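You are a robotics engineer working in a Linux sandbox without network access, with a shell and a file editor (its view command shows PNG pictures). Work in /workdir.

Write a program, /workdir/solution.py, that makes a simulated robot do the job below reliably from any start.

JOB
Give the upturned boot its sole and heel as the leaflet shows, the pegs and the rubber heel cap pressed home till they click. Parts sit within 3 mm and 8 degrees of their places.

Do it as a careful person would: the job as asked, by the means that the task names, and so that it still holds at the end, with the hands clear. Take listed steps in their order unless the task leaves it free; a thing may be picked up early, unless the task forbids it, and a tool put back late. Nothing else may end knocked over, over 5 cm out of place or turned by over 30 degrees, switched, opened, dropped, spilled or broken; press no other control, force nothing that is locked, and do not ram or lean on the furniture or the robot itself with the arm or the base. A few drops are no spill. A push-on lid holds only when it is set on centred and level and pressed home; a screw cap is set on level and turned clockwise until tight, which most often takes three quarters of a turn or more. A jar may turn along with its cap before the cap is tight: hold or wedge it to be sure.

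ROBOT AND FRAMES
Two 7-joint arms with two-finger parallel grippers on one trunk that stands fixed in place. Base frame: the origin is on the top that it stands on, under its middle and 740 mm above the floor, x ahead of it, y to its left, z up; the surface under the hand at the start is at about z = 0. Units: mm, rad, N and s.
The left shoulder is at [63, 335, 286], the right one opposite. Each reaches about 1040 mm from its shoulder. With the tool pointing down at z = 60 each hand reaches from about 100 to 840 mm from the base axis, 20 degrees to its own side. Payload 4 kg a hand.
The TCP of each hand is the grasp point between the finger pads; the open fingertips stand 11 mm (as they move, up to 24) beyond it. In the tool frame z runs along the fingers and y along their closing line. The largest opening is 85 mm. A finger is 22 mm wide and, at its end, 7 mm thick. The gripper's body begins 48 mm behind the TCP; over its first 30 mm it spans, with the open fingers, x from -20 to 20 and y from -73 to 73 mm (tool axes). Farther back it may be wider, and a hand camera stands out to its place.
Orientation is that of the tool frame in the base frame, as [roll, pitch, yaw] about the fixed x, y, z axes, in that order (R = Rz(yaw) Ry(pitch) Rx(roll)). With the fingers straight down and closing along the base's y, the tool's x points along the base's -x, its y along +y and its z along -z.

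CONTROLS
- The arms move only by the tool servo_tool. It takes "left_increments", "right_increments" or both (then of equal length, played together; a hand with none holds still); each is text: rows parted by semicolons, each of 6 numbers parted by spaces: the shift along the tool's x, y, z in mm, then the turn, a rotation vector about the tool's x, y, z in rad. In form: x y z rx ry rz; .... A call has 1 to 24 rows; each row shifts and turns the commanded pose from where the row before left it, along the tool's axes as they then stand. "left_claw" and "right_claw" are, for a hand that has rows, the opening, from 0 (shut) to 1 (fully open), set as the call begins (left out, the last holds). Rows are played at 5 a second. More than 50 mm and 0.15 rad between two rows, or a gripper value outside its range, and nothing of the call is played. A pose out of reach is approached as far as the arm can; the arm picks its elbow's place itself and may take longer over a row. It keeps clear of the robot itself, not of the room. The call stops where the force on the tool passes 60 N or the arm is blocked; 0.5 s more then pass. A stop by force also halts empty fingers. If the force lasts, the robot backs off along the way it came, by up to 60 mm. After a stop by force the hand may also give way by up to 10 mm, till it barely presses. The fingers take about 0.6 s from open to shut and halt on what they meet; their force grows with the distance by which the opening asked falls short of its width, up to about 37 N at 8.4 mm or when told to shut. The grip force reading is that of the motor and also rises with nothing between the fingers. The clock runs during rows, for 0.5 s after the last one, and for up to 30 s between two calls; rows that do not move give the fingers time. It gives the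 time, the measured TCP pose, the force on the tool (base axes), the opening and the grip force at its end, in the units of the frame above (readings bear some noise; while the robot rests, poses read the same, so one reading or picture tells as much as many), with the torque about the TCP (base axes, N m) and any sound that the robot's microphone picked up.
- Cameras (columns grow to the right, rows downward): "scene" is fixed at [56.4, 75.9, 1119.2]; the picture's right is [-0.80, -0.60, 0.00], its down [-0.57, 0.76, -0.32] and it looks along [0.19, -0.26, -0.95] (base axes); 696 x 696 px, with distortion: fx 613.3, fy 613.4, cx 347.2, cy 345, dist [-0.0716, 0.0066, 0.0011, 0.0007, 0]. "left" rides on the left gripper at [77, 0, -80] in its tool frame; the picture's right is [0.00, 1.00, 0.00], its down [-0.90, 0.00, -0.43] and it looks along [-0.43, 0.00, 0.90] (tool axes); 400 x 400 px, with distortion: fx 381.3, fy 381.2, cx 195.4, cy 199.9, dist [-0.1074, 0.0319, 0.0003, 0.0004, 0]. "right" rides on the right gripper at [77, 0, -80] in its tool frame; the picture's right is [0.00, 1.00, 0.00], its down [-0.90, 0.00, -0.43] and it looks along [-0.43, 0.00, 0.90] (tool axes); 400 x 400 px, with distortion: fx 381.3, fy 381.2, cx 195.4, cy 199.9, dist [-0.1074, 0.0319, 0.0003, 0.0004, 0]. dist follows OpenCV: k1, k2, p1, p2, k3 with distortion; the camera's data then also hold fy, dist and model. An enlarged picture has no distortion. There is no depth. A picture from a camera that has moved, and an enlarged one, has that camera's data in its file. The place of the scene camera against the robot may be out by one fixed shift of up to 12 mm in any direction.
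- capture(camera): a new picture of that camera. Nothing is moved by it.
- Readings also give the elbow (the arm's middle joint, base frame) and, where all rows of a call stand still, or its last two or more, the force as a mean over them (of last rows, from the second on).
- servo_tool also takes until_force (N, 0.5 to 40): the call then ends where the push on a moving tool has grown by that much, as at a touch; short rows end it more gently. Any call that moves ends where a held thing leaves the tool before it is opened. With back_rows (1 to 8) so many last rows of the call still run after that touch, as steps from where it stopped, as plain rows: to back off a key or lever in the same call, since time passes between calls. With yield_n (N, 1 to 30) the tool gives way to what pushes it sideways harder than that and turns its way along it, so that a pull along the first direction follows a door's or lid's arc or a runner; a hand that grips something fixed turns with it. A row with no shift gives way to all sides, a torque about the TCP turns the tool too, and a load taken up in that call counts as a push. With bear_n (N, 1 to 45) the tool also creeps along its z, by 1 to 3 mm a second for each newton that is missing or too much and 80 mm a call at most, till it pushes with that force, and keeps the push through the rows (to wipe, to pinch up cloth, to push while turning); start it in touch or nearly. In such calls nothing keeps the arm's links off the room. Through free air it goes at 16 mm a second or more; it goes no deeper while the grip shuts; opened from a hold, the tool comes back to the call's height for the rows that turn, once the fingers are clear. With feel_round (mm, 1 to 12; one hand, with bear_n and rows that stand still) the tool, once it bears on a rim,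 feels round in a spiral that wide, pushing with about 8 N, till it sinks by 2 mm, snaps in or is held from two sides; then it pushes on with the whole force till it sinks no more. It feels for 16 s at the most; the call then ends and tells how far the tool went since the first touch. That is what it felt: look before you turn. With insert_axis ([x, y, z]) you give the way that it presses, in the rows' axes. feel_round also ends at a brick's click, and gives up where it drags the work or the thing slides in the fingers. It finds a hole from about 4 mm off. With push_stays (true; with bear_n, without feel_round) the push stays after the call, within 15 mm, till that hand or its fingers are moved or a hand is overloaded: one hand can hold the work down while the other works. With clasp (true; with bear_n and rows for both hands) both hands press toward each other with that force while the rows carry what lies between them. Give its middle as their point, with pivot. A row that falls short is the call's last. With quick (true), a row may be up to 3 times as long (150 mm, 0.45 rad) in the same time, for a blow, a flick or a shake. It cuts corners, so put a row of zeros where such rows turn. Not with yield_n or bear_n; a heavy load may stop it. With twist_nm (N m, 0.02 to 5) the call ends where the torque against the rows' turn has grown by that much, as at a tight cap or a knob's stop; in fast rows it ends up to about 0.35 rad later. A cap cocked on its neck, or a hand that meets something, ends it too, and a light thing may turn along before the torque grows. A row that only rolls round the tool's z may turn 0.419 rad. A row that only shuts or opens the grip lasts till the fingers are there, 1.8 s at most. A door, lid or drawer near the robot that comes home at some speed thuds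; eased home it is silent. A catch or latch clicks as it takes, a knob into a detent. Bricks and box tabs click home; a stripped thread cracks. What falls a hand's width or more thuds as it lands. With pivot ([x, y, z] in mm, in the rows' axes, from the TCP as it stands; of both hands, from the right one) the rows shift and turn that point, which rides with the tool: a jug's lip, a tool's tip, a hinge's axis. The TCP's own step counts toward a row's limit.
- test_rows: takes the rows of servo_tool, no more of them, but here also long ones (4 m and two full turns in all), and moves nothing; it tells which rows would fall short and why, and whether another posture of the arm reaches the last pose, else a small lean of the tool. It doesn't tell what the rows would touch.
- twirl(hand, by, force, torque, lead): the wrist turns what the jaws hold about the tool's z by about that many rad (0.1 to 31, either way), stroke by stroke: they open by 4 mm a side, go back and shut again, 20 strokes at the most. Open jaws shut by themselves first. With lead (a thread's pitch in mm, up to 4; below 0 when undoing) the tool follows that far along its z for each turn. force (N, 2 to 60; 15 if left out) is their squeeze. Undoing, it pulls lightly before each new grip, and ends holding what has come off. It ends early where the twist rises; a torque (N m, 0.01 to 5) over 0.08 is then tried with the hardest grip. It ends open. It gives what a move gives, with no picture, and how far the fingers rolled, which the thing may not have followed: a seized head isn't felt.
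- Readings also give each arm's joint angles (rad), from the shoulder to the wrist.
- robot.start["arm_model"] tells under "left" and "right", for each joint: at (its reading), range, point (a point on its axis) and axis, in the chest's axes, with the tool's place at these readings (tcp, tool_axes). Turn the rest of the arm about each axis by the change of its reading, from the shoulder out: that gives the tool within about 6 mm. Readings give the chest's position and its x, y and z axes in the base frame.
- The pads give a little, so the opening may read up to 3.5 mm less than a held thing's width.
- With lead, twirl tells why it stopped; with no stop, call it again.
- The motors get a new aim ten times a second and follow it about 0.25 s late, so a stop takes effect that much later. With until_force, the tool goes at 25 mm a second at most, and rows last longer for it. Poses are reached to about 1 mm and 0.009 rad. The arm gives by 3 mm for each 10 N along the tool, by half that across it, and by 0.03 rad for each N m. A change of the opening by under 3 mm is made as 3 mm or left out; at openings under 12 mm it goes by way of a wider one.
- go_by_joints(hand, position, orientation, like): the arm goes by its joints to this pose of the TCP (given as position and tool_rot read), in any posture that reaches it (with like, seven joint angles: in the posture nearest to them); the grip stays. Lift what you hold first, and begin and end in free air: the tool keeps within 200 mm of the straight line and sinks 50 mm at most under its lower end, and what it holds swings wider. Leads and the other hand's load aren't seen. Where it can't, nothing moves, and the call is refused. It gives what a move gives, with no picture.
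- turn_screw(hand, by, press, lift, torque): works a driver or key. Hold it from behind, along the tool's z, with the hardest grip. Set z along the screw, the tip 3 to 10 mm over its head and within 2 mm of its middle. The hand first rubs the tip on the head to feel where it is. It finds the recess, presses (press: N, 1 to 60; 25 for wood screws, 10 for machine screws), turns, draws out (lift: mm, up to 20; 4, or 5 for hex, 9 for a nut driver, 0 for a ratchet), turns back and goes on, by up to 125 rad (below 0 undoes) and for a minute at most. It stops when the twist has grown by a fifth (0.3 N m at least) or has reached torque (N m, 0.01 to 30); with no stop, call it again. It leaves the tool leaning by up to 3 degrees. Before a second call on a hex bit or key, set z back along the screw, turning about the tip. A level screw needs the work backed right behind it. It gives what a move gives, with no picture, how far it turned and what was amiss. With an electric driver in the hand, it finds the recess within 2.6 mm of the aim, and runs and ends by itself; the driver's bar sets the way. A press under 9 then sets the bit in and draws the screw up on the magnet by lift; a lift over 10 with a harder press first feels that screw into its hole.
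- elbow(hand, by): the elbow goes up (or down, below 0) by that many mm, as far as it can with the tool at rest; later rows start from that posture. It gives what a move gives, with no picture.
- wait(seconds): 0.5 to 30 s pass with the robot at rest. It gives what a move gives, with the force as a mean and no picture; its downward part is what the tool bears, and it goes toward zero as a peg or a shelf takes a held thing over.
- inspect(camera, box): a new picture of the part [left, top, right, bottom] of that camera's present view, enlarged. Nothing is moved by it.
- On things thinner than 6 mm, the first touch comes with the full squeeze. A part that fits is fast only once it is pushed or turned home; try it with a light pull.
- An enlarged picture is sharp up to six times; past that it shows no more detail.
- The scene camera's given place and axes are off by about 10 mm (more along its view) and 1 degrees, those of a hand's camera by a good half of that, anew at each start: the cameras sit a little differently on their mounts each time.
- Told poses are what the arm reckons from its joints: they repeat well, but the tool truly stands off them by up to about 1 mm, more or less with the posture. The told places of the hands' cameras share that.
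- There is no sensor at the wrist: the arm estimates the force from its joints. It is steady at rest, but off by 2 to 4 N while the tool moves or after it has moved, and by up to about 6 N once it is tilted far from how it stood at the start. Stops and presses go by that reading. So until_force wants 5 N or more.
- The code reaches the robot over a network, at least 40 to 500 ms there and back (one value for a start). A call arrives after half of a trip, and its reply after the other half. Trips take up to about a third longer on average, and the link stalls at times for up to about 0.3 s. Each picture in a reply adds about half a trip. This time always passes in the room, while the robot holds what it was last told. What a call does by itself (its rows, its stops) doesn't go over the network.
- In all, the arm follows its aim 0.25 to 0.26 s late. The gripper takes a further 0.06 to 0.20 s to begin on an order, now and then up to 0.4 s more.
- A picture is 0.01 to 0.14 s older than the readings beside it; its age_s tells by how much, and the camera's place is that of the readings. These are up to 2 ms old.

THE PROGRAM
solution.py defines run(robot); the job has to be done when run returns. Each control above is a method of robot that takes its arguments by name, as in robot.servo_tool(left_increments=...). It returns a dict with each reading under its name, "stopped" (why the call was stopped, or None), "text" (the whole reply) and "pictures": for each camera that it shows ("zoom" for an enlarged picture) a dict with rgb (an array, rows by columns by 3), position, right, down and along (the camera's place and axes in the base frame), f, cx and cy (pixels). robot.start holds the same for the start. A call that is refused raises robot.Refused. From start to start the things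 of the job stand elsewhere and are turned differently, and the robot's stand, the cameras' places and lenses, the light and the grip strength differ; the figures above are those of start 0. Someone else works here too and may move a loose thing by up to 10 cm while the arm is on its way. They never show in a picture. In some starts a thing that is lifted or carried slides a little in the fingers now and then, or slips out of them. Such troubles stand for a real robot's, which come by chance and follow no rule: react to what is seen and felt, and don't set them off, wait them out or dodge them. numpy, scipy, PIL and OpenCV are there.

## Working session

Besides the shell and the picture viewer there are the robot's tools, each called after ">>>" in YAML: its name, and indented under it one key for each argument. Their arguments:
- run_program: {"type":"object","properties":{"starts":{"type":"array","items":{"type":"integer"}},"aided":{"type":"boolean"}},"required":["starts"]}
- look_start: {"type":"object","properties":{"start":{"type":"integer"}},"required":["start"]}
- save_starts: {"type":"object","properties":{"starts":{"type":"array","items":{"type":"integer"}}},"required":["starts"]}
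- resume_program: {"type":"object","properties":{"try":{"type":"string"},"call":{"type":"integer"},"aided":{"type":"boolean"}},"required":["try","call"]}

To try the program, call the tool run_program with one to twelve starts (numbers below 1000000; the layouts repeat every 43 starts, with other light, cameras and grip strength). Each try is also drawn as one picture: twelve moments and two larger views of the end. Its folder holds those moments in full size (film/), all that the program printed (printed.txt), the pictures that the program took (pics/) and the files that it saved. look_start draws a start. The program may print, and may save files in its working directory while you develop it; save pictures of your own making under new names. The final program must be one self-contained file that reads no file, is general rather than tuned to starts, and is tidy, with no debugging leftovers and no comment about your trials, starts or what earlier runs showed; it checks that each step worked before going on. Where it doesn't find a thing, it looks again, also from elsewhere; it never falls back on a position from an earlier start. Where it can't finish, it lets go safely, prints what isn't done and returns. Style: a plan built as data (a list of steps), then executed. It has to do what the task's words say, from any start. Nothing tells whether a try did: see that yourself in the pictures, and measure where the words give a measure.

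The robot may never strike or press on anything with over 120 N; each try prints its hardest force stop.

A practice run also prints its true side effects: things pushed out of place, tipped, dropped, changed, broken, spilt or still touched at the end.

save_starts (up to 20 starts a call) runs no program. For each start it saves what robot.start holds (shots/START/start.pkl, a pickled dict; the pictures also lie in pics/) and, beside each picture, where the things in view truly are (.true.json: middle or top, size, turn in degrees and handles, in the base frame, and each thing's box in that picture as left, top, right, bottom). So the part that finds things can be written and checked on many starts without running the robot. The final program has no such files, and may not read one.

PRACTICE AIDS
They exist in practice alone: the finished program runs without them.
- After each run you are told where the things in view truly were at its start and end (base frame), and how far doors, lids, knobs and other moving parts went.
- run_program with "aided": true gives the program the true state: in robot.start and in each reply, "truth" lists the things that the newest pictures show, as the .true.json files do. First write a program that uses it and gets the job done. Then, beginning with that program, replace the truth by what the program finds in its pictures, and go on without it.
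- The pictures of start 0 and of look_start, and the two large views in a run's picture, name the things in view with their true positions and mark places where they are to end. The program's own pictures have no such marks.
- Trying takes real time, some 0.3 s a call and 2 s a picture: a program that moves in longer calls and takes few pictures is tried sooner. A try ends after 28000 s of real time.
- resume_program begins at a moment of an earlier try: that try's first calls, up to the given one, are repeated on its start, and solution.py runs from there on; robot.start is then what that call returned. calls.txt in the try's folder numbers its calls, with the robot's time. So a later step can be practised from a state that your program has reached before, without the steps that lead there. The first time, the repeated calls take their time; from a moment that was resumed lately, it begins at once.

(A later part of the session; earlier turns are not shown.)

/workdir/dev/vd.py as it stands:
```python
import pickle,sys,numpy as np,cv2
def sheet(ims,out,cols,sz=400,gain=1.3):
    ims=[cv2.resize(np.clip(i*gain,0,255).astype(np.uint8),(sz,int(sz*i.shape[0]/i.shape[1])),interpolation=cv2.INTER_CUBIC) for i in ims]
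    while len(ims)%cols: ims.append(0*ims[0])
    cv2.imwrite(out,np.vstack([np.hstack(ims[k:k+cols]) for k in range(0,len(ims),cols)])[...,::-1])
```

```bash
cd /workdir; cat dev/p5_job.py dev/p6_parts.py
```

```text
# --------------------------------------------------------------------------------------------------------- workbench

SURVEY = [("left", move(400, 130, 470) @ downward(0, 10 * DEGREE)),
          ("right", move(310, -280, 470) @ downward(0, 20 * DEGREE)),
          ("left", move(330, 230, 470) @ downward(-90 * DEGREE, 12 * DEGREE)),
          ("right", move(330, -120, 470) @ downward(0, 10 * DEGREE))]
# Yaw against the arm's own direction, pitch and distance of the views by which a camera is trued on the boot.
TRUING_VIEWS = [(0, 25, 300), (0, -5, 190), (-75, 15, 200), (-75, 45, 250), (0, 50, 220), (75, 25, 200),
                (40, 0, 240), (-130, 25, 220), (130, 25, 220), (-40, 30, 210)]
VIEW_DOUBT = doubt(0.3, 0.3, 0.3, 0.002, 0.002, 0.002)      # between two poses of an arm


class Bench:
    """The two arms and what they know of the table."""

    def __init__(self, robot):
        self.robot = robot
        self.left, self.right = Arm(robot, "left"), Arm(robot, "right")
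        self.arms = {"left": self.left, "right": self.right}
        self.room = Room([self.left.linkage.shoulder, self.right.linkage.shoulder])
        for arm, other in ((self.left, self.right), (self.right, self.left)):
            arm.room, arm.other = self.room, other
        self.boots = {}         # the boot's pose as each arm measures it
        self.overviews = []
        self.active = self.right
        self.block = None

    def take_in(self, picture):
        """Learns the boot's place and the room's bounds from a wide picture, and keeps it for finding parts."""
        picture.lens.learn_hue(picture)
        self.overviews.append(picture)
        if self.room.boot is None:
            for hint in spot(BOOT, picture, SEAT_HEIGHT + 5, count=1):
                found = fit(BOOT, [picture], hint.pose, doubt(10, 10, 10, 0.01, 0.01, 0.1), 6)
                if hint.score > 0.55 and found.support > 0.7:
                    self.room.boot = found.pose
        self.room.note(picture)
        return picture

    def survey(self):
        """Looks over the table from high up until the boot and the leaflet are known."""
        for arm in self.arms.values():
            arm.lens.learn_hue(arm.first_view)
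        for index, (name, tool) in enumerate(SURVEY):
            arm = self.arms[name]
            if index < 3 or self.room.leaflet is None:
                if arm.route(tool) is None:
                    self.make_way(arm, tool[:3, 3])
                arm.travel(tool)
                self.take_in(arm.look())
        for arm in self.arms.values():
            self.room.note(arm.first_view)
        if self.room.leaflet is None:
            raise Trouble("the boot or the leaflet was not found")

    def make_way(self, arm, *places):
        """Parks the other arm well away from the places where an arm is going to work."""
        self.active, idle = arm, arm.other

        def distance(angles):
            balls = idle.balls(angles, idle.width)
            rods = [(place * [1, 1, 0], place * [1, 1, 0] + 700 * UP) for place in places]
            rods += [(top, arm.linkage.shoulder + 400 * UP) for _, top in rods]
            return min(np.min(rod_distance(balls[:, :3], *rod) - balls[:, 3]) for rod in rods)

        choices = [(min(distance(idle.angles), 260), None)]
        for yaw, (reach, height, pitch) in product(np.arange(-120, 121, 15), ((270, 330, 0), (380, 660, 40))):
            tool = move(*idle.linkage.shoulder[:2], height, yaw=yaw * DEGREE) @ move(reach) @ downward(0, pitch * DEGREE)
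            angles = idle.posture(tool, 25) if choices[0][0] < 240 else None
            if angles is not None:
                choices.append((min(distance(angles), 260) - 12 * np.abs(angles - idle.angles).max() - 10, tool))
        for _, tool in sorted(choices, key=lambda choice: -choice[0]):
            if tool is None:
                return
            if idle.route(tool):
                return idle.travel(tool)

    def view(self, point, distance, arms=None):
        """Brings a camera to look at a point. Gives its arm, or None."""
        def effort(arm):
            return abs(length(point[:2] - arm.linkage.shoulder[:2]) - 350) + 120 * (arm is not self.active)

        for arm in sorted(arms or self.arms.values(), key=effort):
            self.make_way(arm, point)
            if arm.view(point, distance):
                return arm
        return None

    def true_camera(self, arm):
        """Measures the boot from several sides, which tells both its pose and how the camera sits on the hand."""
        boot, sightings = self.room.boot, []
        self.make_way(arm, boot[:3, 3], apply(boot, 2 * BOOT.middle))
        outward = boot[:2, 3] - arm.linkage.shoulder[:2]
        for yaw, pitch, distance in TRUING_VIEWS:
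            middle = apply(boot, BOOT.middle)
            tool = arm.viewpoint(middle, distance, np.arctan2(*outward[::-1]) + yaw * DEGREE, pitch * DEGREE)
            if len(sightings) == 6 or arm.posture(tool) is None or arm.route(tool) is None:
                continue
            arm.travel(tool)
            picture = arm.look()
            hints = spot(BOOT, picture, middle[2], middle, 30, count=1)
            guess = hints[0].pose if hints and len(sightings) < 3 else boot
            found = fit(BOOT, [picture], guess, doubt(10, 10, 10, 0.03, 0.03, 0.05), 6)
            if found.support > 0.75:
                sightings.append((picture.told, inverse(picture.camera) @ found.pose, found.doubt + VIEW_DOUBT))
                boot, arm.lens.error = reconcile(sightings, boot)
        if len(sightings) < 4:
            raise Trouble(f"the {arm.name} camera could not be trued on the boot")
        self.room.boot = self.boots[arm.name] = boot


def reconcile(sightings, boot):
    """The pose of the level boot and the error of the camera's mount that agree best with sightings of the boot."""
    about = move(*BOOT.middle)

    def unpack(values):
        return move(*values[:3], yaw=values[3]), nudge(values[4:])

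    def misfits(values):
        frame, error = unpack(values)
        parts = [np.linalg.solve(np.linalg.cholesky(spread), gap(told @ error @ seen @ about, frame @ about))
                 for told, seen, spread in sightings]
        return np.concatenate(parts + [values[4:] / np.repeat([6, 0.01], 3), [(values[2] - SEAT_HEIGHT) / 0.7]])

    start = np.r_[boot[:3, 3], heading(boot), np.zeros(6)]
    return unpack(least_squares(misfits, start, x_scale=[1, 1, 1, 0.01] + [1] * 3 + [0.01] * 3).x)


# ----------------------------------------------------------------------------------------------------- finding parts

Sighting = namedtuple("Sighting", "pose pictures arm")


def corners(shape, frame, margin):
    """The corners of a box round a posed shape."""
    points = shape.edges(shape.middle + [300, 0, 100])[0]
    return apply(frame, list(product(*zip(points.min(0) - margin, points.max(0) + margin))))


def tilted(shape, frame, **angles):
    return frame @ move(*shape.middle, **angles) @ move(*-shape.middle)


def lying_doubt(shape):
    """How far off a first guess at a lying part may be."""
    if shape is PEG:
        return doubt(3, 3, 1.5, 0.03, 0.03, 0.01)
    if shape is PEG_BLOCK:
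        return doubt(5, 5, 0.3, 0.005, 0.005, 0.1)
    return doubt(10, 10, 15, 0.25, 0.25, 0.1) if shape.arched else doubt(5, 5, 10, 0.01, 0.01, 0.1)


def recognise(shape, picture, point, radius):
    """The best fit of a loose plate near a point in a picture, or None."""
    best = None
    for hint in spot(shape, picture, point[2], point, radius, count=2):
        if shape.arched:
            guesses = [tilted(shape, hint.pose, yaw=yaw, pitch=pitch) for yaw in (0, np.pi) for pitch in (0, -0.3, 0.3)]
        else:
            guesses = [hint.pose]
        for guess in guesses if hint.score > 0.3 else ():
            found = fit(shape, [picture], guess, lying_doubt(shape), 3 + shape.size / 30)
            if found.support > (best.support if best else 0.65):
                best = found
            if found.support > 0.9:
                return found
    return best


def locate(bench, shape, last=None):
    """Looks closely at the likely places of a loose plate until it is found."""
    height, tried = 17 + shape.thickness if shape.size < 100 else 16, []
    hints = [Hint(2.0, last)] if last is not None else []
    hints += [hint for picture in bench.overviews for hint in spot(shape, picture, height) if hint.score > 0.35]
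    for hint in sorted(hints, key=lambda hint: -hint.score):
        point = apply(hint.pose, shape.middle)
        if any(length(point - other) < 50 for other in tried) or bench.room.leaflet_distance(point[None])[0] < -25:
            continue
        tried.append(point)
        arm = bench.view(point, 190 + 0.55 * shape.size)
        picture = arm and bench.take_in(arm.look())
        found = arm and recognise(shape, picture, point, 40)
        if found:
            return Sighting(found.pose, [picture], arm)
    raise Trouble("it was not found")


def above_block(points):
    return points[..., 2] > 14


def locate_peg(bench):
    block, (picture,), arm = locate(bench, PEG_BLOCK, bench.block)
    bench.block = block
    slots = [block @ move(x, 0, 4.2) for x in (-40, 0, 40)]
    likeness = picture.likeness(PEG.colour)
    slots = [slot for slot in slots if picture.sample(likeness, apply(slot, PEG.inner[-8:, None]))[0].mean() > 0.25]
    if not slots:
        raise Trouble("no peg is left in the block")
    slot = max(slots, key=lambda slot: length(slot[:3, 3] - bench.right.linkage.shoulder))
    picture = arm.look(corners(PEG, slot, 6))
    return Sighting(fit(PEG, [picture], slot, lying_doubt(PEG), 2, above_block).pose, [picture], arm)
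```

```bash
cd /workdir; cat dev/p7_steps.py dev/p8_run.py dev/x_debug.py dev/lib.py
```

```text
# ------------------------------------------------------------------------------------------------------------- grips

Grip = namedtuple("Grip", "tool width cost")    # the tool's pose in the part's frame
HOVER = 45.0            # how far the hand stands back from a part while it measures it
PAD_HALF_WIDTH = 11.0


def grips_at(point, yaws, pitches, width, cost=0.0):
    """Grips that put the middle of the fingertips at a point of a part."""
    return [Grip(move(*point) @ downward(yaw * DEGREE, pitch * DEGREE) @ move(z=-fingertip(width)), width,
                 cost + abs(pitch) / 8) for yaw, pitch in product(yaws, pitches)]


def heel_grips(shape):
    """Between the flat front and the round back."""
    back = shape.outline[:, 0].min()
    return grips_at(((back + BREAST) / 2, 0, 0.8), (90, -90), (0, 8, -8), BREAST - back)


def sole_grips(shape):
    """Across the sole, best at the waist with the camera over the holes."""
    grips = []
    for x, cost in ((55, 0), (66, 0.4), (40, 0.6)):
        sides = shape.outline[np.abs(shape.outline[:, 0] - x) < PAD_HALF_WIDTH, 1]
        place = move(x, (sides.max() + sides.min()) / 2, arch(x), pitch=-np.arctan2(arch(x + 11) - arch(x - 11), 22))
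        for yaw, extra in ((180, 0), (0, 1.5)):
            grips += [grip._replace(tool=place @ grip.tool)
                      for grip in grips_at((0, 0, -1.5), (yaw,), (0, 10, -10, 20, -20, 32, -32), np.ptp(sides), cost + extra)]
    return grips


def opening_for(grip):
    return min(grip.width + 12, FULL_OPENING)


def backed(tool, distance):
    return tool @ move(z=-distance)


def workable(arm, tool, width, lift):
    """Joint angles with which an arm works at a pose and at the lifted one that it comes from, or None."""
    angles, before = arm.linkage.solve(tool), arm.linkage.solve(lift)
    if angles is None or before is None or np.abs(angles - before).max() > 0.6:
        return None
    for frame, joints in ((tool, angles), (lift, before)):
        balls = arm.balls(joints, width, frame, loaded=False)
        if arm.clearance(balls[PAD_BALLS:], floor=0, alone=True) < 1.5:
            return None
    return angles


def seatings(bench, arm, step, held):
    """The tool's poses that put a held part in its place and that the arm can take, the handiest first."""
    choices = []
    for twin in step.twins:
        tool = bench.boots.get(arm.name, bench.room.boot) @ step.seat @ twin @ inverse(held)
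        angles = workable(arm, raised(tool, step.release), step.width + 8, raised(tool, step.entry + 14))
        if angles is not None:
            choices.append((abs(angles[6]) + abs(angles[2]) + abs(angles[4]), twin))
    return [twin for _, twin in sorted(choices, key=lambda choice: choice[0])]


def choose_grip(bench, step, frame, arms):
    """The arm and the grip that suit best both for taking a part where it lies and for putting it in its place."""
    choices = []
    for arm, grip in product(arms, step.grips):
        tool = frame @ grip.tool
        angles = workable(arm, tool, opening_for(grip), backed(tool, HOVER))
        if angles is not None:
            strain = 0.25 * abs(angles[6]) + abs(angles[2]) + abs(angles[4]) + 1.5 * (arm is not bench.active)
            choices.append((grip.cost + strain, arm, grip))
    for _, arm, grip in sorted(choices, key=lambda choice: choice[0]):
        if seatings(bench, arm, step, inverse(grip.tool)):
            return arm, grip
    raise Trouble("no hand can take it where it lies")


# ---------------------------------------------------------------------------------------------------------- handling

def measure_held(arm, shape, held):
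    """The pose of a held part in the hand."""
    frame = arm.tool @ held
    found = fit(shape, [arm.look(corners(shape, frame, 6))], frame, doubt(1, 1, 0.5, 0.04, 0.04, 0.04), 3)
    if found.support < 0.5:
        raise Trouble("it is not seen in the hand")
    return inverse(arm.tool) @ found.pose


def pick(bench, step):
    """Finds a part and takes it. Gives the arm and the part's pose in its hand."""
    shape = step.shape
    found = locate_peg(bench) if shape is PEG else locate(bench, shape)
    keep = above_block if shape is PEG else everywhere
    arm, grip = choose_grip(bench, step, found.pose, bench.arms.values())
    bench.make_way(arm, found.pose[:3, 3], bench.room.boot[:3, 3])
    arm.travel(backed(found.pose @ grip.tool, HOVER))
    arm.open(opening_for(grip))
    found = fit(shape, found.pictures + [arm.look(corners(shape, found.pose, 8))], found.pose, lying_doubt(shape), 4, keep)
    if found.support < 0.6:
        raise Trouble("it no longer lies where it was seen")
    tool = found.pose @ grip.tool
    arm.glide(backed(tool, 14))
    arm.line(tool, 3, until_force=8)
    arm.open(0)
    if abs(arm.width - grip.width + 1) > 4:
        raise Trouble("the fingers did not close on it")
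    held = inverse(arm.tool) @ found.pose
    arm.glide(raised(tool, 50), 8)
    return arm, measure_held(arm, shape, held)


def place(bench, arm, step, held):
    """Carries a held part to the boot and lets it down into its place."""
    twins = seatings(bench, arm, step, held)
    if not twins:
        raise Trouble("it cannot be put in its place as it is held")
    seat = bench.boots[arm.name] @ step.seat @ twins[0]
    arm.load = np.c_[apply(held, step.shape.inner[::4]), np.full(len(step.shape.inner[::4]), 5)]
    arm.travel(raised(seat @ inverse(held), step.entry + 22))
    held = measure_held(arm, step.shape, held)
    tool = seat @ inverse(held)
    arm.glide(raised(tool, step.entry + 4), 6)
    arm.line(raised(tool, step.release - step.push / 3), 1.5, until_force=step.push or 12)
    print("   at", gap(seat, arm.tool @ held) * [1, 1, 1, 57, 57, 57])
    arm.open(arm.width + 9)
    arm.load = np.empty((0, 4))
    arm.glide(raised(arm.aim, 45))
    keep = (lambda points: points[..., 2] > 12) if step.shape is PEG else everywhere
    fit(step.shape, [arm.look(corners(step.shape, seat, 8))], seat, doubt(0.5, 0.5, 3, 0.03, 0.03, 0.03), 3, keep)


# -------------------------------------------------------------------------------------------------------------- plan

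Step = namedtuple("Step", "name shape seat twins grips width entry release push")
HALF_TURNS = [move(), move(yaw=np.pi)]
PEG_DEPTH = 9.5
PEG_TOP = PEG_LENGTH - PEG_DEPTH


def peg_step(number):
    grips = grips_at((0, 0, PEG_LENGTH - 10), range(0, 360, 15), (0, 10, -10, 20, -20, 30, -30), 6)
    return Step(f"peg {number + 1}", PEG, move(*HOLES[number], -PEG_DEPTH),
                [move(yaw=yaw * DEGREE) for yaw in range(0, 360, 15)], grips, 6, PEG_DEPTH, 0, 30)


def layer_step(name, shape, height, release):
    grips = sole_grips(shape) if shape.arched else heel_grips(shape)
    return Step(name, shape, move(z=height), [move()], grips, grips[0].width, PEG_TOP - height, release, 0)


PLAN = [
    peg_step(0), peg_step(1), peg_step(2),
    Step("steel shank", SHANK, move(66.5, 0, arch(66.5), pitch=-RAMP) @ move(z=-4), HALF_TURNS,
         grips_at((0, 0, -1), (0, 180), (0, 8, -8), 12), 12, 6, 5.8, 0),
    Step("cork filler", CORK, move(118, 3.5, arch(118) - 4), HALF_TURNS,
         grips_at((0, 0, 1), (0, 180), (0, 8, -8), 40) + grips_at((0, 0, 1), (90, -90), (0, 8, -8), 42), 42, 4, 3.4, 0),
    layer_step("leather midsole", MIDSOLE, 0, 1.5),
    layer_step("rubber outsole", OUTSOLE, 4, 2.5),
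    layer_step("brown heel lift", BROWN_LIFT, 8.5, 1),
    layer_step("cream heel lift", CREAM_LIFT, 12.9, 1),
    layer_step("red heel lift", RED_LIFT, 17.3, 1),
    layer_step("rubber heel cap", CAP, 21.7, 0)._replace(push=30),
]


def run(robot):
    bench = Bench(robot)
    bench.survey()
    for arm in (bench.left, bench.right):
        bench.true_camera(arm)
    for step in PLAN:
        print("STEP", step.name)
        arm, held = pick(bench, step)
        place(bench, arm, step, held)
        if step.shape is PEG:
            bench.room.pegs.append(step.seat[:2, 3])


# ---- development harness
import pickle as _pk, time as _time, traceback as _tb, os as _os
np.set_printoptions(linewidth=200, suppress=True, precision=2)
def show(T): return '(%.2f %.2f %.2f | %.2f %.2f %.2f)'%(*T[:3,3],*np.degrees(Rotation.from_matrix(T[:3,:3]).as_euler('xyz')))
_NAME={id(v):k for k,v in list(globals().items()) if isinstance(v,(Plate,Peg))}
_pics=[]; _fits=[]
_pinit=Picture.__init__
def _init(self,data,lens,tool=None,width=None,*a,**k):
    _pinit(self,data,lens,tool,width,*a,**k); self.n=len(_pics)
    _pics.append(dict(data=data,tool=tool,width=width,error=lens.error.copy(),hue=lens.table_hue.copy()))
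Picture.__init__=_init
_fit=fit
def fit(shape,picture,guess,guess_doubt,*a,**k):
    f=_fit(shape,picture,guess,guess_doubt,*a,**k)
    _fits.append((_NAME.get(id(shape)),[p.n for p in picture],guess,guess_doubt,tuple(f),[p.lens.error.copy() for p in picture],a[0] if a else 4))
    g=gap(guess@move(*shape.middle),f.pose@move(*shape.middle))
    print('   fit%d %s p%s %s sup %.2f moved %s'%(len(_fits)-1,_NAME.get(id(shape)),[p.n for p in picture],show(f.pose),f.support,g*[1,1,1,57.3,57.3,57.3]))
    return f
_call=Arm.call; _n=[0]
def _c(self,control,**a):
    r=_call(self,control,**a); t=r['text']; self._last=(control,a,r); return r
Arm.call=_c
def _wrap(name):
    f=getattr(Arm,name)
    def g(self,target,*a,**k):
        try: return f(self,target,*a,**k)
        finally:
            if hasattr(self,'_last'):
                c,aa,r=self._last; e=gap(target,self.tool)
                extra=' '.join(l for l in r['text'].split('\n') if any(w in l.lower() for w in ('sound','click','thud','felt','sank','micro')))
                print('  %s %s t%.0f %s err %s w%.1f F%s %s %s %s'%(self.name[0],name,r['t'],target[:3,3].round(1),e*[1,1,1,57.3,57.3,57.3],self.width,self.force.round(0),k or '',r['stopped'] or '',extra))
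    setattr(Arm,name,g)
_wrap('line'); _wrap('travel')
_run=run
def run(robot):
    t=_time.time()
    try: _run(robot)
    except Exception: print(_tb.format_exc()[-900:])
    _pk.dump((_pics,_fits),open('debug.pkl','wb')); print('pictures',len(_pics),'real %.0f'%(_time.time()-t))
import sys,glob,pickle,json,time
sys.path.insert(0,'/workdir/dev')
for f in sorted(glob.glob('/workdir/dev/p[0-8]_*.py')): exec(compile(open(f).read(),f,'exec'))
np.set_printoptions(linewidth=200,suppress=True,precision=2)
from vd import sheet
from truth import truth
def drawn(p,shape,T,col=(0,255,255)):
    im=p.rgb.copy()*1.2; P=shape.edges(apply(inverse(T),p.camera[:3,3]))[0]
    for u in p.project(apply(T,P)): cv2.circle(im,tuple(np.round(u*8).astype(int).tolist()),6,col,-1,cv2.LINE_AA,3)
    return im
def show(T): return '(%.2f %.2f %.2f | %.2f %.2f %.2f)'%(*T[:3,3],*np.degrees(Rotation.from_matrix(T[:3,:3]).as_euler('xyz')))
NAMES={'leather midsole':MIDSOLE,'rubber outsole':OUTSOLE,'brown heel lift':BROWN_LIFT,'cream heel lift':CREAM_LIFT,'red heel lift':RED_LIFT,'steel shank':SHANK,'cork filler':CORK,'rubber heel cap':CAP}
```

```bash
cd /workdir; cat runs/014_start17/printed.txt | cut -c1-260 | sed -n 25,200p; ls runs/014_start17; sed -n 1,80p runs/014_start17/calls.txt | cut -c1-200
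```

```text
  r travel t90 [337.6  13.2 250.1] err [-0.05  0.14 -0.05  0.03 -0.31 -0.01] w85.3 F[-1. -1.  0.]   
   fit10 BOOT p[14] (316.39 126.35 142.99 | 0.22 0.07 -89.85) sup 1.00 moved [0.54 0.16 0.08 0.22 0.07 0.02]
  r travel t94 [302.4  69.7 293. ] err [-0.1   0.45  0.35  0.21 -0.   -0.12] w85.3 F[-1.  0. -1.]   
   fit11 BOOT p[15] (315.97 126.63 142.53 | -0.16 -0.04 -89.87) sup 0.99 moved [ 0.08 -0.42 -0.04 -0.16 -0.04 -0.04]
  r travel t104 [313.6  86.8 270.1] err [ 0.38  0.28 -0.15 -0.27 -0.19 -0.11] w85.3 F[-0.  1. -1.]   
   fit12 BOOT p[16] (316.14 126.62 142.58 | 0.14 0.11 -89.82) sup 1.00 moved [ 0.04 -0.15 -0.16  0.14  0.11  0.03]
STEP peg 1
  r travel t108 [ 264.9 -146.1  186.2] err [ 0.09  0.36 -0.57 -0.14 -0.18 -0.02] w85.3 F[-0.  0. -1.]   
   fit13 PEG_BLOCK p[17] (241.30 -156.00 -0.27 | 0.01 0.06 93.01) sup 0.99 moved [ 0.11  0.59 -0.27  0.01  0.06 -2.99]
   fit14 PEG p[18] (239.30 -116.26 3.85 | -0.03 0.02 93.01) sup 1.00 moved [-0.23 -0.08 -0.04 -0.03 -0.04 -0.  ]
  r travel t120 [ 239.3 -116.2   98. ] err [ 0.34 -0.56  0.05  0.05 -0.14  0.02] w85.3 F[-1. -1.  0.]   
  r line t122 [ 239.3 -116.2   98. ] err [ 0.34 -0.56 -0.05  0.05 -0.14  0.02] w18.3 F[-1. -1.  0.] {'opening': 18, 'rest': 4}  
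   fit15 PEG p[18, 19] (239.49 -116.08 2.72 | -0.05 -0.18 93.01) sup 1.00 moved [ 0.11 -0.19 -1.13 -0.03 -0.2  -0.  ]
  r line t124 [ 239.4 -116.3   65.8] err [-0.29  0.44 -0.08 -0.26 -0.27  0.02] w18.3 F[-1.  0. -1.]   
  r line t126 [ 239.5 -116.2   51.8] err [-0.1   0.45 -0.08 -0.26 -0.27  0.02] w18.3 F[-0. -0.  0.] {'until_force': 8}  
  r line t127 [ 239.5 -116.2   51.8] err [-0.19  0.42 -0.18 -0.13  0.19  0.02] w5.5 F[-0. -0. -0.] {'opening': 0, 'rest': 4}  
  r line t129 [ 239.5 -116.2  101.8] err [-0.73 -0.17  0.42 -0.07 -0.1   0.02] w5.5 F[-0.  0. -0.]   
   fit16 PEG p[20] (237.99 -115.76 52.19 | 0.61 -0.53 92.99) sup 1.00 moved [-0.13  0.44  0.07  0.38 -0.37 -0.02]
  r travel t134 [304.5 104.7 213.8] err [ 0.29 -0.19  0.3   0.09 -0.17  0.05] w5.5 F[-2.  0. -1.]   
   fit17 PEG p[21] (303.71 104.51 164.40 | 0.38 -1.05 135.12) sup 0.90 moved [-0.24  0.54  0.11  0.19 -1.    0.02]
  r line t136 [304.3 105.5 195.7] err [-0.05 -0.03 -0.22  0.42  0.02  0.04] w5.5 F[-2.  1. -1.]   
  r line t140 [304.3 105.5 172.2] err [ 1.9   0.28 -9.    0.02  0.31 -0.06] w5.5 F[-3. -1. 16.] {'until_force': 30}  
   at [ 0.53 -2.03 -0.99 -0.29 -0.1   0.07]
  r line t142 [304.3 105.5 172.2] err [ 1.9   0.3  -9.5   0.08  0.31 -0.06] w14.8 F[-2.  1. -1.] {'opening': 14.5, 'rest': 4}  
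  r line t143 [304.3 105.5 217.2] err [ 0.26  0.69  0.4   0.02 -0.21 -0.08] w14.8 F[-2.  0. -1.]   
   fit18 PEG p[22] (304.29 104.46 134.81 | 0.21 0.29 135.15) sup 0.74 moved [-0.01  0.08  1.74  0.21  0.29 -0.01]
STEP peg 2
  r travel t150 [ 218.2 -145.5  186. ] err [ 0.18  0.34  0.34 -0.   -0.   -0.24] w14.8 F[-0.  1. -1.]   
   fit19 PEG_BLOCK p[23] (241.14 -155.97 -0.54 | -0.02 0.04 93.40) sup 0.99 moved [ 0.22 -0.06 -0.27 -0.02  0.04 -2.6 ]
   fit20 PEG p[24] (237.72 -157.88 2.69 | 4.88 2.94 93.53) sup 0.93 moved [-0.83  2.06 -1.06  4.9   2.9   0.01]
  r travel t157 [ 245.4 -152.6   96.3] err [-0.44  0.11  0.17 -0.17 -0.02  0.29] w14.8 F[-1. -0. -1.]   
  r line t159 [ 245.4 -152.6   96.3] err [-0.44  0.11  0.17 -0.17 -0.02  0.29] w18.0 F[-1. -0. -1.] {'opening': 18, 'rest': 4}  
   fit21 PEG p[24, 25] (240.22 -156.84 -0.45 | 1.77 1.11 93.44) sup 0.88 moved [ 0.49 -1.88 -2.89 -3.11 -1.83  0.01]
  r line t160 [ 242.1 -155.5   62.6] err [ 0.34  0.37  0.1  -0.09  0.03  0.01] w18.0 F[-1. -0.  0.]   
  r line t162 [ 241.7 -155.8   48.6] err [-0.53 -0.16  0.44 -0.09 -0.09  0.01] w18.0 F[-1. -0. -0.] {'until_force': 8}  
  r line t164 [ 241.7 -155.8   48.6] err [-0.11 -0.13  0.13 -0.15  0.03  0.01] w5.5 F[-1. -0. -0.] {'opening': 0, 'rest': 4}  
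  r line t166 [ 241.7 -155.8   98.6] err [-0.12 -0.28 -0.27 -0.15  0.03  0.01] w5.5 F[-1. -0. -1.]   
   fit22 PEG p[26] (238.69 -157.95 50.14 | 3.93 2.89 93.54) sup 0.92 moved [-0.59  0.86  0.1   2.16  1.78  0.01]
  r travel t171 [327.8 104.3 213.5] err [-0.17 -0.    0.05 -0.08  0.1   0.11] w5.5 F[-1. -0.  0.]   
   fit23 PEG p[27] (328.20 105.19 164.47 | -0.48 -1.15 90.05) sup 0.81 moved [ 0.25  0.23 -0.05 -0.35 -1.13 -0.  ]
  r line t172 [328.2 104.7 195.5] err [-0.6  -0.19  0.6  -0.05 -0.17  0.07] w5.5 F[-1. -1.  0.]   
  r line t176 [328.2 104.7 172. ] err [  3.52   0.06 -13.88   0.07   0.63   0.09] w5.5 F[-2. -3. 24.] {'until_force': 30}  
   at [ 2.73 -2.41  3.99 -0.4  -0.5  -0.07]
  r line t179 [328.2 104.7 172. ] err [  3.11   0.07 -14.39   0.07   0.63   0.09] w14.8 F[-1. -1.  0.] {'opening': 14.5, 'rest': 4}  
  r line t180 [328.2 104.7 217. ] err [ 0.82  0.53  0.15 -0.16  0.    0.08] w14.8 F[-1. -0. -1.]   
   fit24 PEG p[28] (327.91 104.86 135.21 | 0.44 0.22 90.15) sup 1.00 moved [ 0.23  0.29  2.14  0.44  0.22 -0.01]
STEP peg 3
  r travel t187 [ 221.6 -139.8  185.7] err [ 0.47  0.15  0.16 -0.21 -0.    0.01] w14.8 F[-1.  1. -3.]   
   fit25 PEG_BLOCK p[29] (240.86 -156.13 -0.74 | -0.02 -0.00 93.38) sup 0.99 moved [ 0.04  0.08 -0.2  -0.02  0.   -2.62]
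   fit26 PEG p[30] (243.55 -195.82 3.43 | -0.13 -0.46 93.38) sup 1.00 moved [ 0.08 -0.32 -0.03 -0.11 -0.46 -0.  ]
  r travel t195 [ 253.5 -189.9   96.5] err [-0.46  0.32  0.53  0.08  0.14 -0.08] w14.8 F[-1. -1. -1.]   
  r line t196 [ 253.5 -189.9   96.5] err [-0.36  0.38  0.61  0.08  0.14 -0.08] w18.0 F[-1. -1. -1.] {'opening': 18, 'rest': 4}  
   fit27 PEG p[30, 31] (243.34 -195.78 2.13 | -0.17 -0.45 93.37) sup 0.85 moved [ 0.05  0.22 -1.3  -0.04  0.02 -0.01]
  r line t198 [ 248.8 -192.6   64.7] err [-0.5  -0.26 -0.53  0.12  0.11 -0.1 ] w18.0 F[-1. -0.  0.]   
  r line t199 [ 246.8 -193.8   50.9] err [ 0.02  0.08  0.29  0.12  0.11 -0.1 ] w18.0 F[-1. -0.  0.] {'until_force': 8}  
  r line t201 [ 246.8 -193.8   50.9] err [-0.07  0.02  0.3   0.12  0.11 -0.1 ] w6.1 F[-1. -0.  0.] {'opening': 0, 'rest': 4}  
  r line t203 [ 246.8 -193.8  100.9] err [ 0.29  0.02  0.24  0.12  0.23 -0.1 ] w6.1 F[-0.  0. -0.]   
   fit28 PEG p[32] (243.05 -195.90 52.37 | -1.28 -0.86 93.41) sup 1.00 moved [-0.43  1.    0.25 -1.01 -0.35  0.04]
  r travel t210 [319.4 131.6 212.7] err [-0.37  0.56 -0.16  0.05  0.22  0.04] w6.1 F[-0. -1.  0.]   
   fit29 PEG p[33] (315.92 126.15 164.80 | 0.54 0.22 120.11) sup 0.96 moved [0.37 0.48 0.01 0.71 0.37 0.  ]
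  r line t212 [319.7 131.1 194.7] err [ 0.45  0.18  0.16  0.2  -0.06  0.03] w6.1 F[-0. -0.  0.]   
  r line t216 [319.7 131.1 171.2] err [ 0.11  0.05 -9.33  0.09  0.06  0.03] w6.1 F[-1. -2. 15.] {'until_force': 30}  
   at [ 0.88 -1.57 -0.84 -0.01 -0.1  -0.05]
  r line t218 [319.7 131.1 171.2] err [ 0.21  0.09 -9.55  0.2  -0.06  0.03] w14.8 F[ 0.  0. -0.] {'opening': 15.1, 'rest': 4}  
  r line t219 [319.7 131.1 216.2] err [ 0.8  -0.13 -0.81  0.2   0.06  0.03] w14.8 F[-1.  1. -1.]   
   fit30 PEG p[34] (316.39 126.41 131.65 | 0.58 -0.24 120.17) sup 0.93 moved [-0.35 -0.15 -1.43  0.58 -0.24  0.01]
STEP steel shank
  r travel t227 [ 343.  -169.1  139.5] err [-0.16  0.2  -0.52  0.01 -0.23  0.22] w14.8 F[-1.  1. -1.]   
   fit31 SHANK p[35] (373.15 -164.56 15.45 | -0.01 -0.00 87.37) sup 1.00 moved [ 0.44 -0.98 -1.55 -0.01 -0.   -2.63]
  r travel t231 [ 373.1 -164.6   84.1] err [0.37 0.04 0.29 0.22 0.23 0.28] w14.8 F[-1.  1. -1.]   
  r line t233 [ 373.1 -164.6   84.1] err [0.37 0.04 0.29 0.22 0.23 0.28] w24.1 F[-1.  1. -1.] {'opening': 24, 'rest': 4}  
   fit32 SHANK p[35, 36] (372.94 -164.51 15.75 | -0.04 0.22 87.43) sup 1.00 moved [ 0.05  0.22  0.3  -0.03  0.22  0.05]
  r line t234 [ 372.9 -164.4   53.4] err [-0.26 -0.61 -0.1   0.01  0.1  -0.06] w24.1 F[-1.  1. -1.]   
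  r line t236 [ 372.9 -164.4   39.4] err [ 0.42  0.05  0.09  0.01  0.1  -0.06] w24.1 F[-1.  0. -1.] {'until_force': 8}  
  r line t237 [ 372.9 -164.4   39.4] err [ 0.42  0.05  0.09  0.01  0.1  -0.06] w11.9 F[-1.  0. -1.] {'opening': 0, 'rest': 4}  
  r line t239 [ 372.9 -164.4   89.4] err [ 0.1  -0.53  0.4   0.01  0.1  -0.06] w11.9 F[-1. -1. -1.]   
   fit33 SHANK p[37] (372.37 -164.96 65.44 | 1.48 1.39 87.97) sup 1.00 moved [-0.12 -0.07 -0.02  1.51  1.17  0.53]
  r travel t244 [315.8  63.6 194.5] err [ 0.31 -0.16  0.58  0.02 -0.11  0.2 ] w11.9 F[-0. -1. -2.]   
   fit34 SHANK p[38] (315.95 59.08 170.77 | -0.57 9.52 89.86) sup 1.00 moved [-0.6   0.36 -0.03 -0.54 -0.36 -0.09]
  r line t246 [316.4  64.3 176.4] err [ 0.5  -0.11  0.05 -0.08 -0.04  0.17] w11.9 F[-1. -1. -0.]   
  r line t247 [316.4  64.3 172.2] err [ 0.14 -0.42  0.3  -0.08 -0.04  0.17] w11.9 F[-1. -1.  0.] {'until_force': 12}  
   at [-0.85  0.38  5.41 -0.07  0.04 -0.17]
  r line t249 [316.4  64.3 172.2] err [ 0.14 -0.42  0.3  -0.08 -0.04  0.17] w20.9 F[-1. -1. -0.] {'opening': 20.9, 'rest': 4}  
  r line t250 [316.4  64.3 217.2] err [ 0.23  0.4  -0.41 -0.08  0.02  0.17] w20.9 F[-0. -1. -2.]   
   fit35 SHANK p[39] (316.12 59.08 140.59 | -0.10 8.45 89.71) sup 1.00 moved [ 0.03  0.33 -2.76 -0.03 -1.33 -0.44]
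STEP cork filler
  r travel t257 [ 346.6 -268.2  137.6] err [ 0.14 -0.29  0.14 -0.12 -0.    0.08] w20.9 F[-1.  1. -0.]   
   fit36 CORK p[40] (369.94 -249.98 16.87 | 0.00 0.02 87.51) sup 1.00 moved [-0.05  0.52 -0.13  0.    0.02 -2.49]
  r travel t264 [ 369.9 -250.    85.3] err [-0.04 -0.05 -0.38  0.22  0.12 -0.37] w20.9 F[-2.  1.  0.]   
  r line t266 [ 369.9 -250.    85.3] err [-0.14 -0.05 -0.28  0.22  0.12  0.09] w53.6 F[-2.  1.  0.] {'opening': 54, 'rest': 4}  
   fit37 CORK p[40, 41] (369.48 -249.72 17.27 | -0.05 -0.15 87.51) sup 1.00 moved [ 0.22  0.47  0.41 -0.06 -0.16  0.  ]
  r line t267 [ 369.4 -249.8   54.7] err [-0.42  0.6  -0.18 -0.06 -0.05  0.09] w53.6 F[-1. -0. -0.]   
  r line t269 [ 369.5 -249.8   40.7] err [-0.24  0.43  0.02  0.06  0.06  0.09] w53.6 F[-1.  1.  1.] {'until_force': 8}  
  r line t270 [ 369.5 -249.8   40.7] err [-0.14  0.33  0.02  0.06  0.06  0.09] w42.0 F[-0.  1.  0.] {'opening': 0, 'rest': 4}  
  r line t272 [ 369.5 -249.8   90.7] err [-0.25  0.03  0.52  0.06  0.06  0.09] w42.0 F[ 0. -1. -1.]   
   fit38 CORK p[42] (369.89 -249.42 66.66 | -0.18 0.07 88.26) sup 0.98 moved [ 0.04 -0.5  -0.12 -0.13  0.21  0.74]
  r travel t278 [319.5   8.2 197.5] err [-0.1  -0.15 -0.46 -0.07  0.07  0.36] w42.0 F[-0.  1. -0.]   
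   fit39 CORK p[43] (319.90 8.54 174.35 | -0.13 0.10 89.73) sup 0.98 moved [-0.26  0.14 -0.11 -0.06  0.03 -0.08]
  r line t279 [319.7   8.5 179.6] err [ 0.05 -0.11  0.55 -0.04 -0.04 -0.02] w42.0 F[-0.  1.  0.]   
  r line t281 [319.7   8.5 175. ] err [ 0.24 -0.51 -0.15 -0.04 -0.04 -0.02] w42.0 F[-0.  1. -0.] {'until_force': 12}  
   at [ 0.49 -0.23  3.55  0.04  0.04  0.02]
  r line t282 [319.7   8.5 175. ] err [ 0.24 -0.41 -0.15 -0.04 -0.04 -0.02] w50.8 F[-0.  1. -0.] {'opening': 51.0, 'rest': 4}  
  r line t284 [319.7   8.5 220. ] err [ 0.04 -0.31 -0.65 -0.04 -0.04 -0.02] w50.8 F[-0.  0. -1.]   
   fit40 CORK p[44] (320.24 9.58 147.95 | -0.00 -0.26 89.48) sup 1.00 moved [ 0.88 -0.15 -0.05 -0.01 -0.26 -0.68]
STEP leather midsole
  r travel t287 [156.   88.5 211.8] err [-0.52 -0.27 -0.39 -0.28 -0.   -0.12] w50.8 F[-1. -0. -1.]   
   fit41 MIDSOLE p[45] (127.30 156.34 -0.26 | -0.29 1.81 -55.79) sup 1.00 moved [-1.15 -3.04 -7.85 -0.26  1.81 -1.78]
  r travel t292 [152.6 117.6  63.6] err [-0.33 -0.1   0.47 -0.2   0.06  0.05] w50.8 F[-1. -0. -1.]   
  r line t294 [152.6 117.6  63.6] err [-0.41 -0.15  0.48 -0.18  0.06  0.16] w67.6 F[-1. -0. -1.] {'opening': np.float64(67.67814023886041), 'rest': 4}  
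   fit42 MIDSOLE p[45, 46] (127.97 156.10 0.96 | -0.18 2.27 -55.87) sup 1.00 moved [ 0.62  0.28  0.6   0.11  0.46 -0.09]
  r line t295 [155.6 113.4  33.7] err [ 0.03  0.32  0.02 -0.08  0.11  0.05] w67.9 F[-1. -0. -0.]   
  r line t297 [156.5 111.9  19.8] err [ 0.3   0.24  0.41 -0.08 -0.    0.05] w67.6 F[-1.  0. -1.] {'until_force': 8}  
  r line t298 [156.5 111.9  19.8] err [ 0.98  0.05 -1.9  -0.23  0.23 -0.12] w55.7 F[-2.  0.  2.] {'opening': 0, 'rest': 4}  
  r line t300 [156.5 111.9  69.8] err [ 0.47  0.05 -0.22 -0.23  0.11 -0.12] w55.7 F[-1.  0. -2.]   
   fit43 MIDSOLE p[47] (127.82 155.96 49.15 | -0.15 2.09 -55.71) sup 0.99 moved [-0.74  0.02 -0.04  0.02 -0.07  0.16]
  r travel t305 [315.3  75.3 212.3] err [ 0.17  0.62 -0.53  0.07  0.25 -0.18] w55.7 F[-1. -0. -1.]   
   fit44 MIDSOLE p[48] (316.33 126.96 190.73 | -0.07 0.60 -89.73) sup 0.97 moved [ 0.12 -0.45 -0.05  0.03  0.34 -0.05]
  r line t306 [315.7  75.5 194.2] err [-0.24  0.69 -2.31 -0.35  0.43 -0.12] w55.7 F[-1. -1.  3.]   
  r line t309 [315.7  75.5 166.7] err [ -3.46   0.75 -20.93  -0.25   0.03   0.16] w55.7 F[-1. -0. -2.] {'until_force': 12} stopped in row 12 (right hand): the force on the tool changed by as much as was asked; the commanded pose now lies on the row's line, as 
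   at [-0.17  0.9  22.74  0.27  0.03 -0.12]
  r line t311 [315.7  75.5 187.9] err [-0.09 -0.31 -0.29 -0.25  0.03  0.16] w65.2 F[-1.  0. -2.] {'opening': 64.7, 'rest': 4}  
  r line t312 [315.7  75.5 232.9] err [-0.61 -0.61 -0.4   0.16  0.03  0.11] w65.2 F[-1.  0. -2.]   
   fit45 MIDSOLE p[49] (316.72 126.37 141.95 | 0.35 -0.11 -89.36) sup 0.97 moved [ 0.26  1.06 -0.47  0.35 -0.11  0.48]
STEP rubber outsole
  r travel t316 [ 293.9 -195.   330. ] err [-0.98  0.24 -0.1   0.21 -0.   -0.02] w65.2 F[-1.  1. -0.]   
  l travel t321 [282.4 297.4 212.4] err [ 0.13  0.44  0.07 -0.24  0.11 -0.08] w85.3 F[-1.  0.  2.]   
   fit46 OUTSOLE p[50] (243.28 245.19 -0.49 | -3.03 -4.31 51.59) sup 0.91 moved [-4.91  0.39  0.81 -3.12 -4.24 -2.52]
  l travel t326 [389.2 520.  660. ] err [-0.09  0.14  0.18 -0.08 -0.29 -0.02] w85.3 F[ 1. -1.  2.]   
  r travel t337 [265.9 277.3  67.9] err [0.19 0.03 0.28 0.1  0.2  0.1 ] w65.2 F[-2. -0. -0.]   
  r line t339 [265.9 277.3  67.9] err [ 0.16 -0.04  0.39 -0.02  0.2   0.1 ] w67.9 F[-2. -0.  0.] {'opening': np.float64(67.67814023886041), 'rest': 4}  
   fit47 OUTSOLE p[50, 51] (244.40 246.52 -0.14 | -2.88 -2.84 51.85) sup 0.99 moved [ 2.02  0.37 -1.8   0.17  1.45  0.34]
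  r line t340 [273.5 284.3  37. ] err [-0.16  0.48 -0.47  0.23 -0.12 -0.04] w68.4 F[-1. -0. -1.]   
  r line t342 [275.9 286.3  23.4] err [ 0.47  0.04  0.09  0.23 -0.12 -0.04] w67.9 F[-2. -0. -1.] {'until_force': 8}  
  r line t344 [275.9 286.3  23.4] err [-0.26  0.41 -1.31 -0.06 -0.12 -0.04] w55.7 F[-2. -1.  2.] {'opening': 0, 'rest': 4}  
  r line t346 [275.9 286.3  73.4] err [-0.05 -0.19 -1.02 -0.06 -0.01 -0.05] w55.7 F[-1.  0. -2.]   
   fit48 OUTSOLE p[52] (244.12 245.56 50.27 | -4.26 -2.15 52.19) sup 0.94 moved [-0.61  1.   -0.15 -1.37  0.56  0.37]
  r travel t356 [314.5  74.3 211.7] err [-0.25  0.3  -0.37 -0.01  0.08 -0.19] w55.7 F[-1.  0. -2.]   
   fit49 OUTSOLE p[53] (315.69 126.73 190.35 | -0.45 0.16 -89.63) sup 0.95 moved [-0.2  -0.58  0.16 -0.43  0.09  0.01]
  r line t357 [315.   74.1 193.5] err [ 0.48 -0.23  0.38 -0.09  0.22 -0.22] w55.7 F[-1. -0. -1.]   
  r line t361 [315.   74.1 171. ] err [ 0.74  0.98  0.17  0.02  0.22 -0.22] w55.7 F[-1. -1. -2.] {'until_force': 12}  
   at [-0.78  0.76  2.43 -0.06  0.21  0.22]
  r line t362 [315.   74.1 171. ] err [ 0.76  0.97  0.26  0.02  0.22 -0.22] w65.2 F[-0. -1. -2.] {'opening': 64.7, 'rest': 4}  
  r line t364 [315.   74.1 216. ] err [ 0.4   0.55  1.03  0.03  0.34 -0.16] w65.2 F[-2. -0. -1.]   
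   fit50 OUTSOLE p[54] (317.14 126.89 145.72 | -0.14 0.00 -89.65) sup 0.88 moved [-0.22  1.16 -0.86 -0.14  0.    0.19]
STEP brown heel lift
  r travel t368 [ 436.8 -325.8  141.8] err [-0.07  0.42 -0.1  -0.07 -0.06  0.11] w65.2 F[-1.  0. -2.]   
   fit51 BROWN_LIFT p[55] (465.55 -326.20 16.05 | -0.15 0.02 -92.35) sup 1.00 moved [ 0.01 -0.33 -0.95 -0.15  0.03 -2.35]
  r travel t371 [ 465.2 -337.8   83.2] err [-0.15 -0.27 -0.21 -0.23  0.03 -0.17] w65.2 F[-1. -0. -1.]   
  r line t372 [ 465.2 -337.8   83.2] err [ 0.15 -0.29  0.19 -0.23  0.03 -0.17] w61.2 F[-0. -0. -1.] {'opening': np.float64(60.89999999364733), 'rest': 4}  
   fit52 BROWN_LIFT p[55, 56] (465.60 -326.17 16.35 | -0.07 0.13 -92.40) sup 1.00 moved [-0.03  0.04  0.28  0.08  0.11 -0.05]
  r line t374 [ 465.2 -337.8   52.5] err [-0.25  0.12 -0.03 -0.34 -0.11 -0.22] w61.2 F[-1. -0. -0.]   
  r line t375 [ 465.1 -337.8   38.5] err [ 0.56  0.01  0.07 -0.34 -0.11 -0.22] w61.2 F[-1. -1. -0.] {'until_force': 8}  
  r line t377 [ 465.1 -337.8   38.5] err [ 0.36  0.02 -0.33  0.08 -0.22 -0.22] w49.3 F[-1. -1. -0.] {'opening': 0, 'rest': 4}  
  r line t379 [ 465.1 -337.8   88.5] err [ 0.05 -0.16 -0.13  0.08 -0.16 -0.22] w49.3 F[-1.  1. -0.]   
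   fit53 BROWN_LIFT p[57] (464.99 -325.94 66.37 | -0.39 0.66 -92.43) sup 0.98 moved [ 0.02 -0.31  0.11 -0.38  0.53 -0.03]
  r travel t386 [316.8 115.3 211.9] err [-0.75 -0.13  1.04 -0.03  0.02 -0.16] w49.3 F[-1. -1. -1.]   
   fit54 BROWN_LIFT p[58] (315.74 126.87 188.82 | 0.06 0.04 -89.73) sup 0.99 moved [-0.1   0.24  0.29  0.05  0.07 -0.05]
  r line t387 [316.6 115.2 193.7] err [ 0.07  0.3   0.46  0.15  0.06 -0.06] w49.3 F[-2.  0. -1.]   
  r line t390 [316.6 115.2 174.2] err [-0.23  0.7   0.17  0.15  0.01 -0.06] w49.3 F[-2.  1.  1.] {'until_force': 12}  
   at [ 0.65 -0.23  0.87  0.01  0.15  0.06]
  r line t392 [316.6 115.2 174.2] err [-0.23  0.7   0.17  0.15  0.01 -0.06] w58.9 F[-2.  1.  0.] {'opening': 58.3, 'rest': 4}  
  r line t393 [316.6 115.2 219.2] err [-0.33  0.8   0.37  0.15  0.06 -0.06] w58.9 F[-2. -0. -2.]   
   fit55 BROWN_LIFT p[59] (316.33 126.72 151.90 | -0.14 0.05 -89.42) sup 0.92 moved [-0.05  0.16  0.82 -0.14  0.05  0.42]
STEP cream heel lift
  r travel t397 [ 452.7 -144.8  141.4] err [ 0.35 -0.05  0.01 -0.16 -0.   -0.14] w58.9 F[-1. -0. -2.]   
   fit56 CREAM_LIFT p[60] (473.57 -156.05 16.28 | -0.11 -0.03 -92.42) sup 1.00 moved [ 0.26  0.01 -0.71 -0.12 -0.03 -2.42]
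  r travel t402 [ 473.2 -168.    83.6] err [ 0.19 -0.18  0.08 -0.17  0.11 -0.13] w58.9 F[-1. -1. -1.]   
  r line t403 [ 473.2 -168.    83.6] err [ 0.09 -0.17 -0.02 -0.17  0.11 -0.13] w58.9 F[-1. -1. -1.] {'opening': np.float64(60.070000004192764), 'rest': 4}  
   fit57 CREAM_LIFT p[60, 61] (473.50 -156.06 16.35 | -0.23 0.07 -92.41) sup 1.00 moved [ 0.03 -0.06  0.05 -0.11  0.1   0.01]
  r line t404 [ 473.1 -168.1   52.6] err [-0.33  0.15 -0.28 -0.27  0.23 -0.11] w58.9 F[-3. -2. -1.]   
  r line t406 [ 473.1 -168.    38.6] err [ 0.12  0.05  0.32 -0.27  0.23 -0.11] w58.9 F[-2. -1. -1.] {'until_force': 8}  
  r line t408 [ 473.1 -168.    38.6] err [-0.1  -0.44 -0.08  0.14  0.06 -0.11] w48.4 F[-2. -1. -1.] {'opening': 0, 'rest': 4}  
  r line t410 [ 473.1 -168.    88.6] err [ 0.22  0.04 -0.18  0.14  0.11 -0.11] w48.4 F[-1. -1. -0.]   
   fit58 CREAM_LIFT p[62] (473.11 -156.09 66.47 | 0.05 0.40 -91.45) sup 1.00 moved [-0.41 -0.55 -0.05  0.21  0.34  0.96]
  r travel t415 [316.8 114.8 212. ] err [-0.61  0.23  0.59  0.23  0.1  -0.17] w48.4 F[-1. -0. -1.]   
   fit59 CREAM_LIFT p[63] (315.93 126.65 189.42 | 0.19 0.26 -89.81) sup 1.00 moved [-0.12  0.24  0.38  0.09  0.03 -0.13]
calls.txt
debug.pkl
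film
film.png
pics
printed.txt
solution.py
1 9.3 s go_by_joints
2 9.4 s capture
3 16.5 s go_by_joints
4 16.6 s capture
5 23.2 s go_by_joints
6 23.3 s capture
7 25.8 s go_by_joints
8 31.6 s go_by_joints
9 31.7 s capture
10 34.1 s go_by_joints
11 34.2 s capture
12 40.1 s go_by_joints
13 40.1 s capture
14 43.4 s go_by_joints
15 43.5 s capture
16 57.0 s go_by_joints
17 57.1 s capture
18 61.8 s go_by_joints
19 61.9 s capture
20 66.3 s go_by_joints
21 70.0 s go_by_joints
22 70.1 s capture
23 72.5 s go_by_joints
24 72.5 s capture
25 78.2 s go_by_joints
26 78.3 s capture
27 89.5 s go_by_joints
28 89.6 s capture
29 94.2 s go_by_joints
30 94.3 s capture
31 104.2 s go_by_joints
32 104.3 s capture
33 108.4 s go_by_joints
34 108.5 s capture
35 108.8 s inspect
36 117.6 s go_by_joints
37 120.3 s go_by_joints
38 122.5 s servo_tool
39 122.6 s inspect
40 123.9 s servo_tool
41 125.5 s servo_tool
42 127.1 s servo_tool
43 129.1 s servo_tool
44 129.2 s inspect
45 132.0 s go_by_joints
46 134.3 s go_by_joints
47 134.4 s inspect
48 135.9 s servo_tool
49 139.7 s servo_tool
50 142.1 s servo_tool
51 143.3 s servo_tool
52 143.4 s inspect
53 149.8 s go_by_joints
54 149.9 s capture
55 150.2 s inspect
56 157.3 s go_by_joints
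57 158.7 s servo_tool
58 158.8 s inspect
59 160.1 s servo_tool
60 161.7 s servo_tool
61 163.5 s servo_tool
62 165.5 s servo_tool
63 165.6 s inspect
64 168.5 s go_by_joints
65 170.9 s go_by_joints
66 171.0 s inspect
67 172.3 s servo_tool
68 176.1 s servo_tool
69 178.6 s servo_tool
70 179.9 s servo_tool
71 180.0 s inspect
72 186.6 s go_by_joints
73 186.7 s capture
74 187.0 s inspect
75 194.7 s go_by_joints
76 196.1 s servo_tool
77 196.2 s inspect
78 197.5 s servo_tool
79 199.1 s servo_tool
80 200.7 s servo_tool
```

View /workdir/start0/pics/000_scene.png

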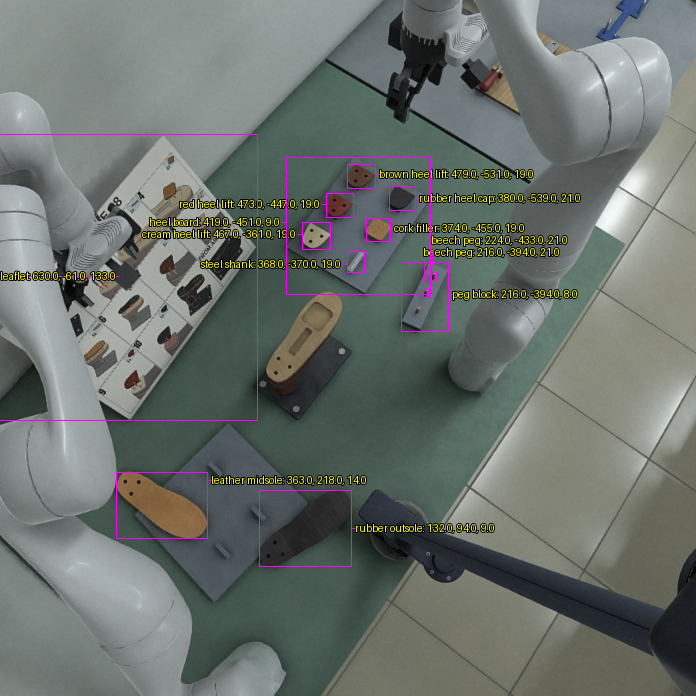

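```bash
cd /workdir; cat > solution.py <<'EOF'
def run(robot):
    print(robot.start.keys()); print(robot.start["text"])
    r=robot.servo_tool(right_increments="0 0 2 0 0 0;0 0 2 0 0 0;0 0 0 0 0 0")
    print(r["text"])
    for n in (8,14,20,26,32,38,44):
        r=robot.servo_tool(right_increments=";".join(["0 0 0 0 0 0"]*8),bear_n=n)
        print(n,r["right_position"],r["right_tool_rot"],r["right_ft_force"],r["right_moment"],r["right_width"],r["stopped"])
        print([l for l in r["text"].split("\n") if not l.startswith(("left_","right_","chest"))])
    print(r.keys())
    r=robot.servo_tool(right_increments=";".join(["0 0 0 0 0 0"]*4),right_claw=0.3)
    print(r["text"])
    r=robot.servo_tool(right_increments=";".join(["0 0 -15 0 0 0"]*4))
    print(r["right_position"])
    robot.capture(camera="right")
EOF
```

```text
(no output)
```

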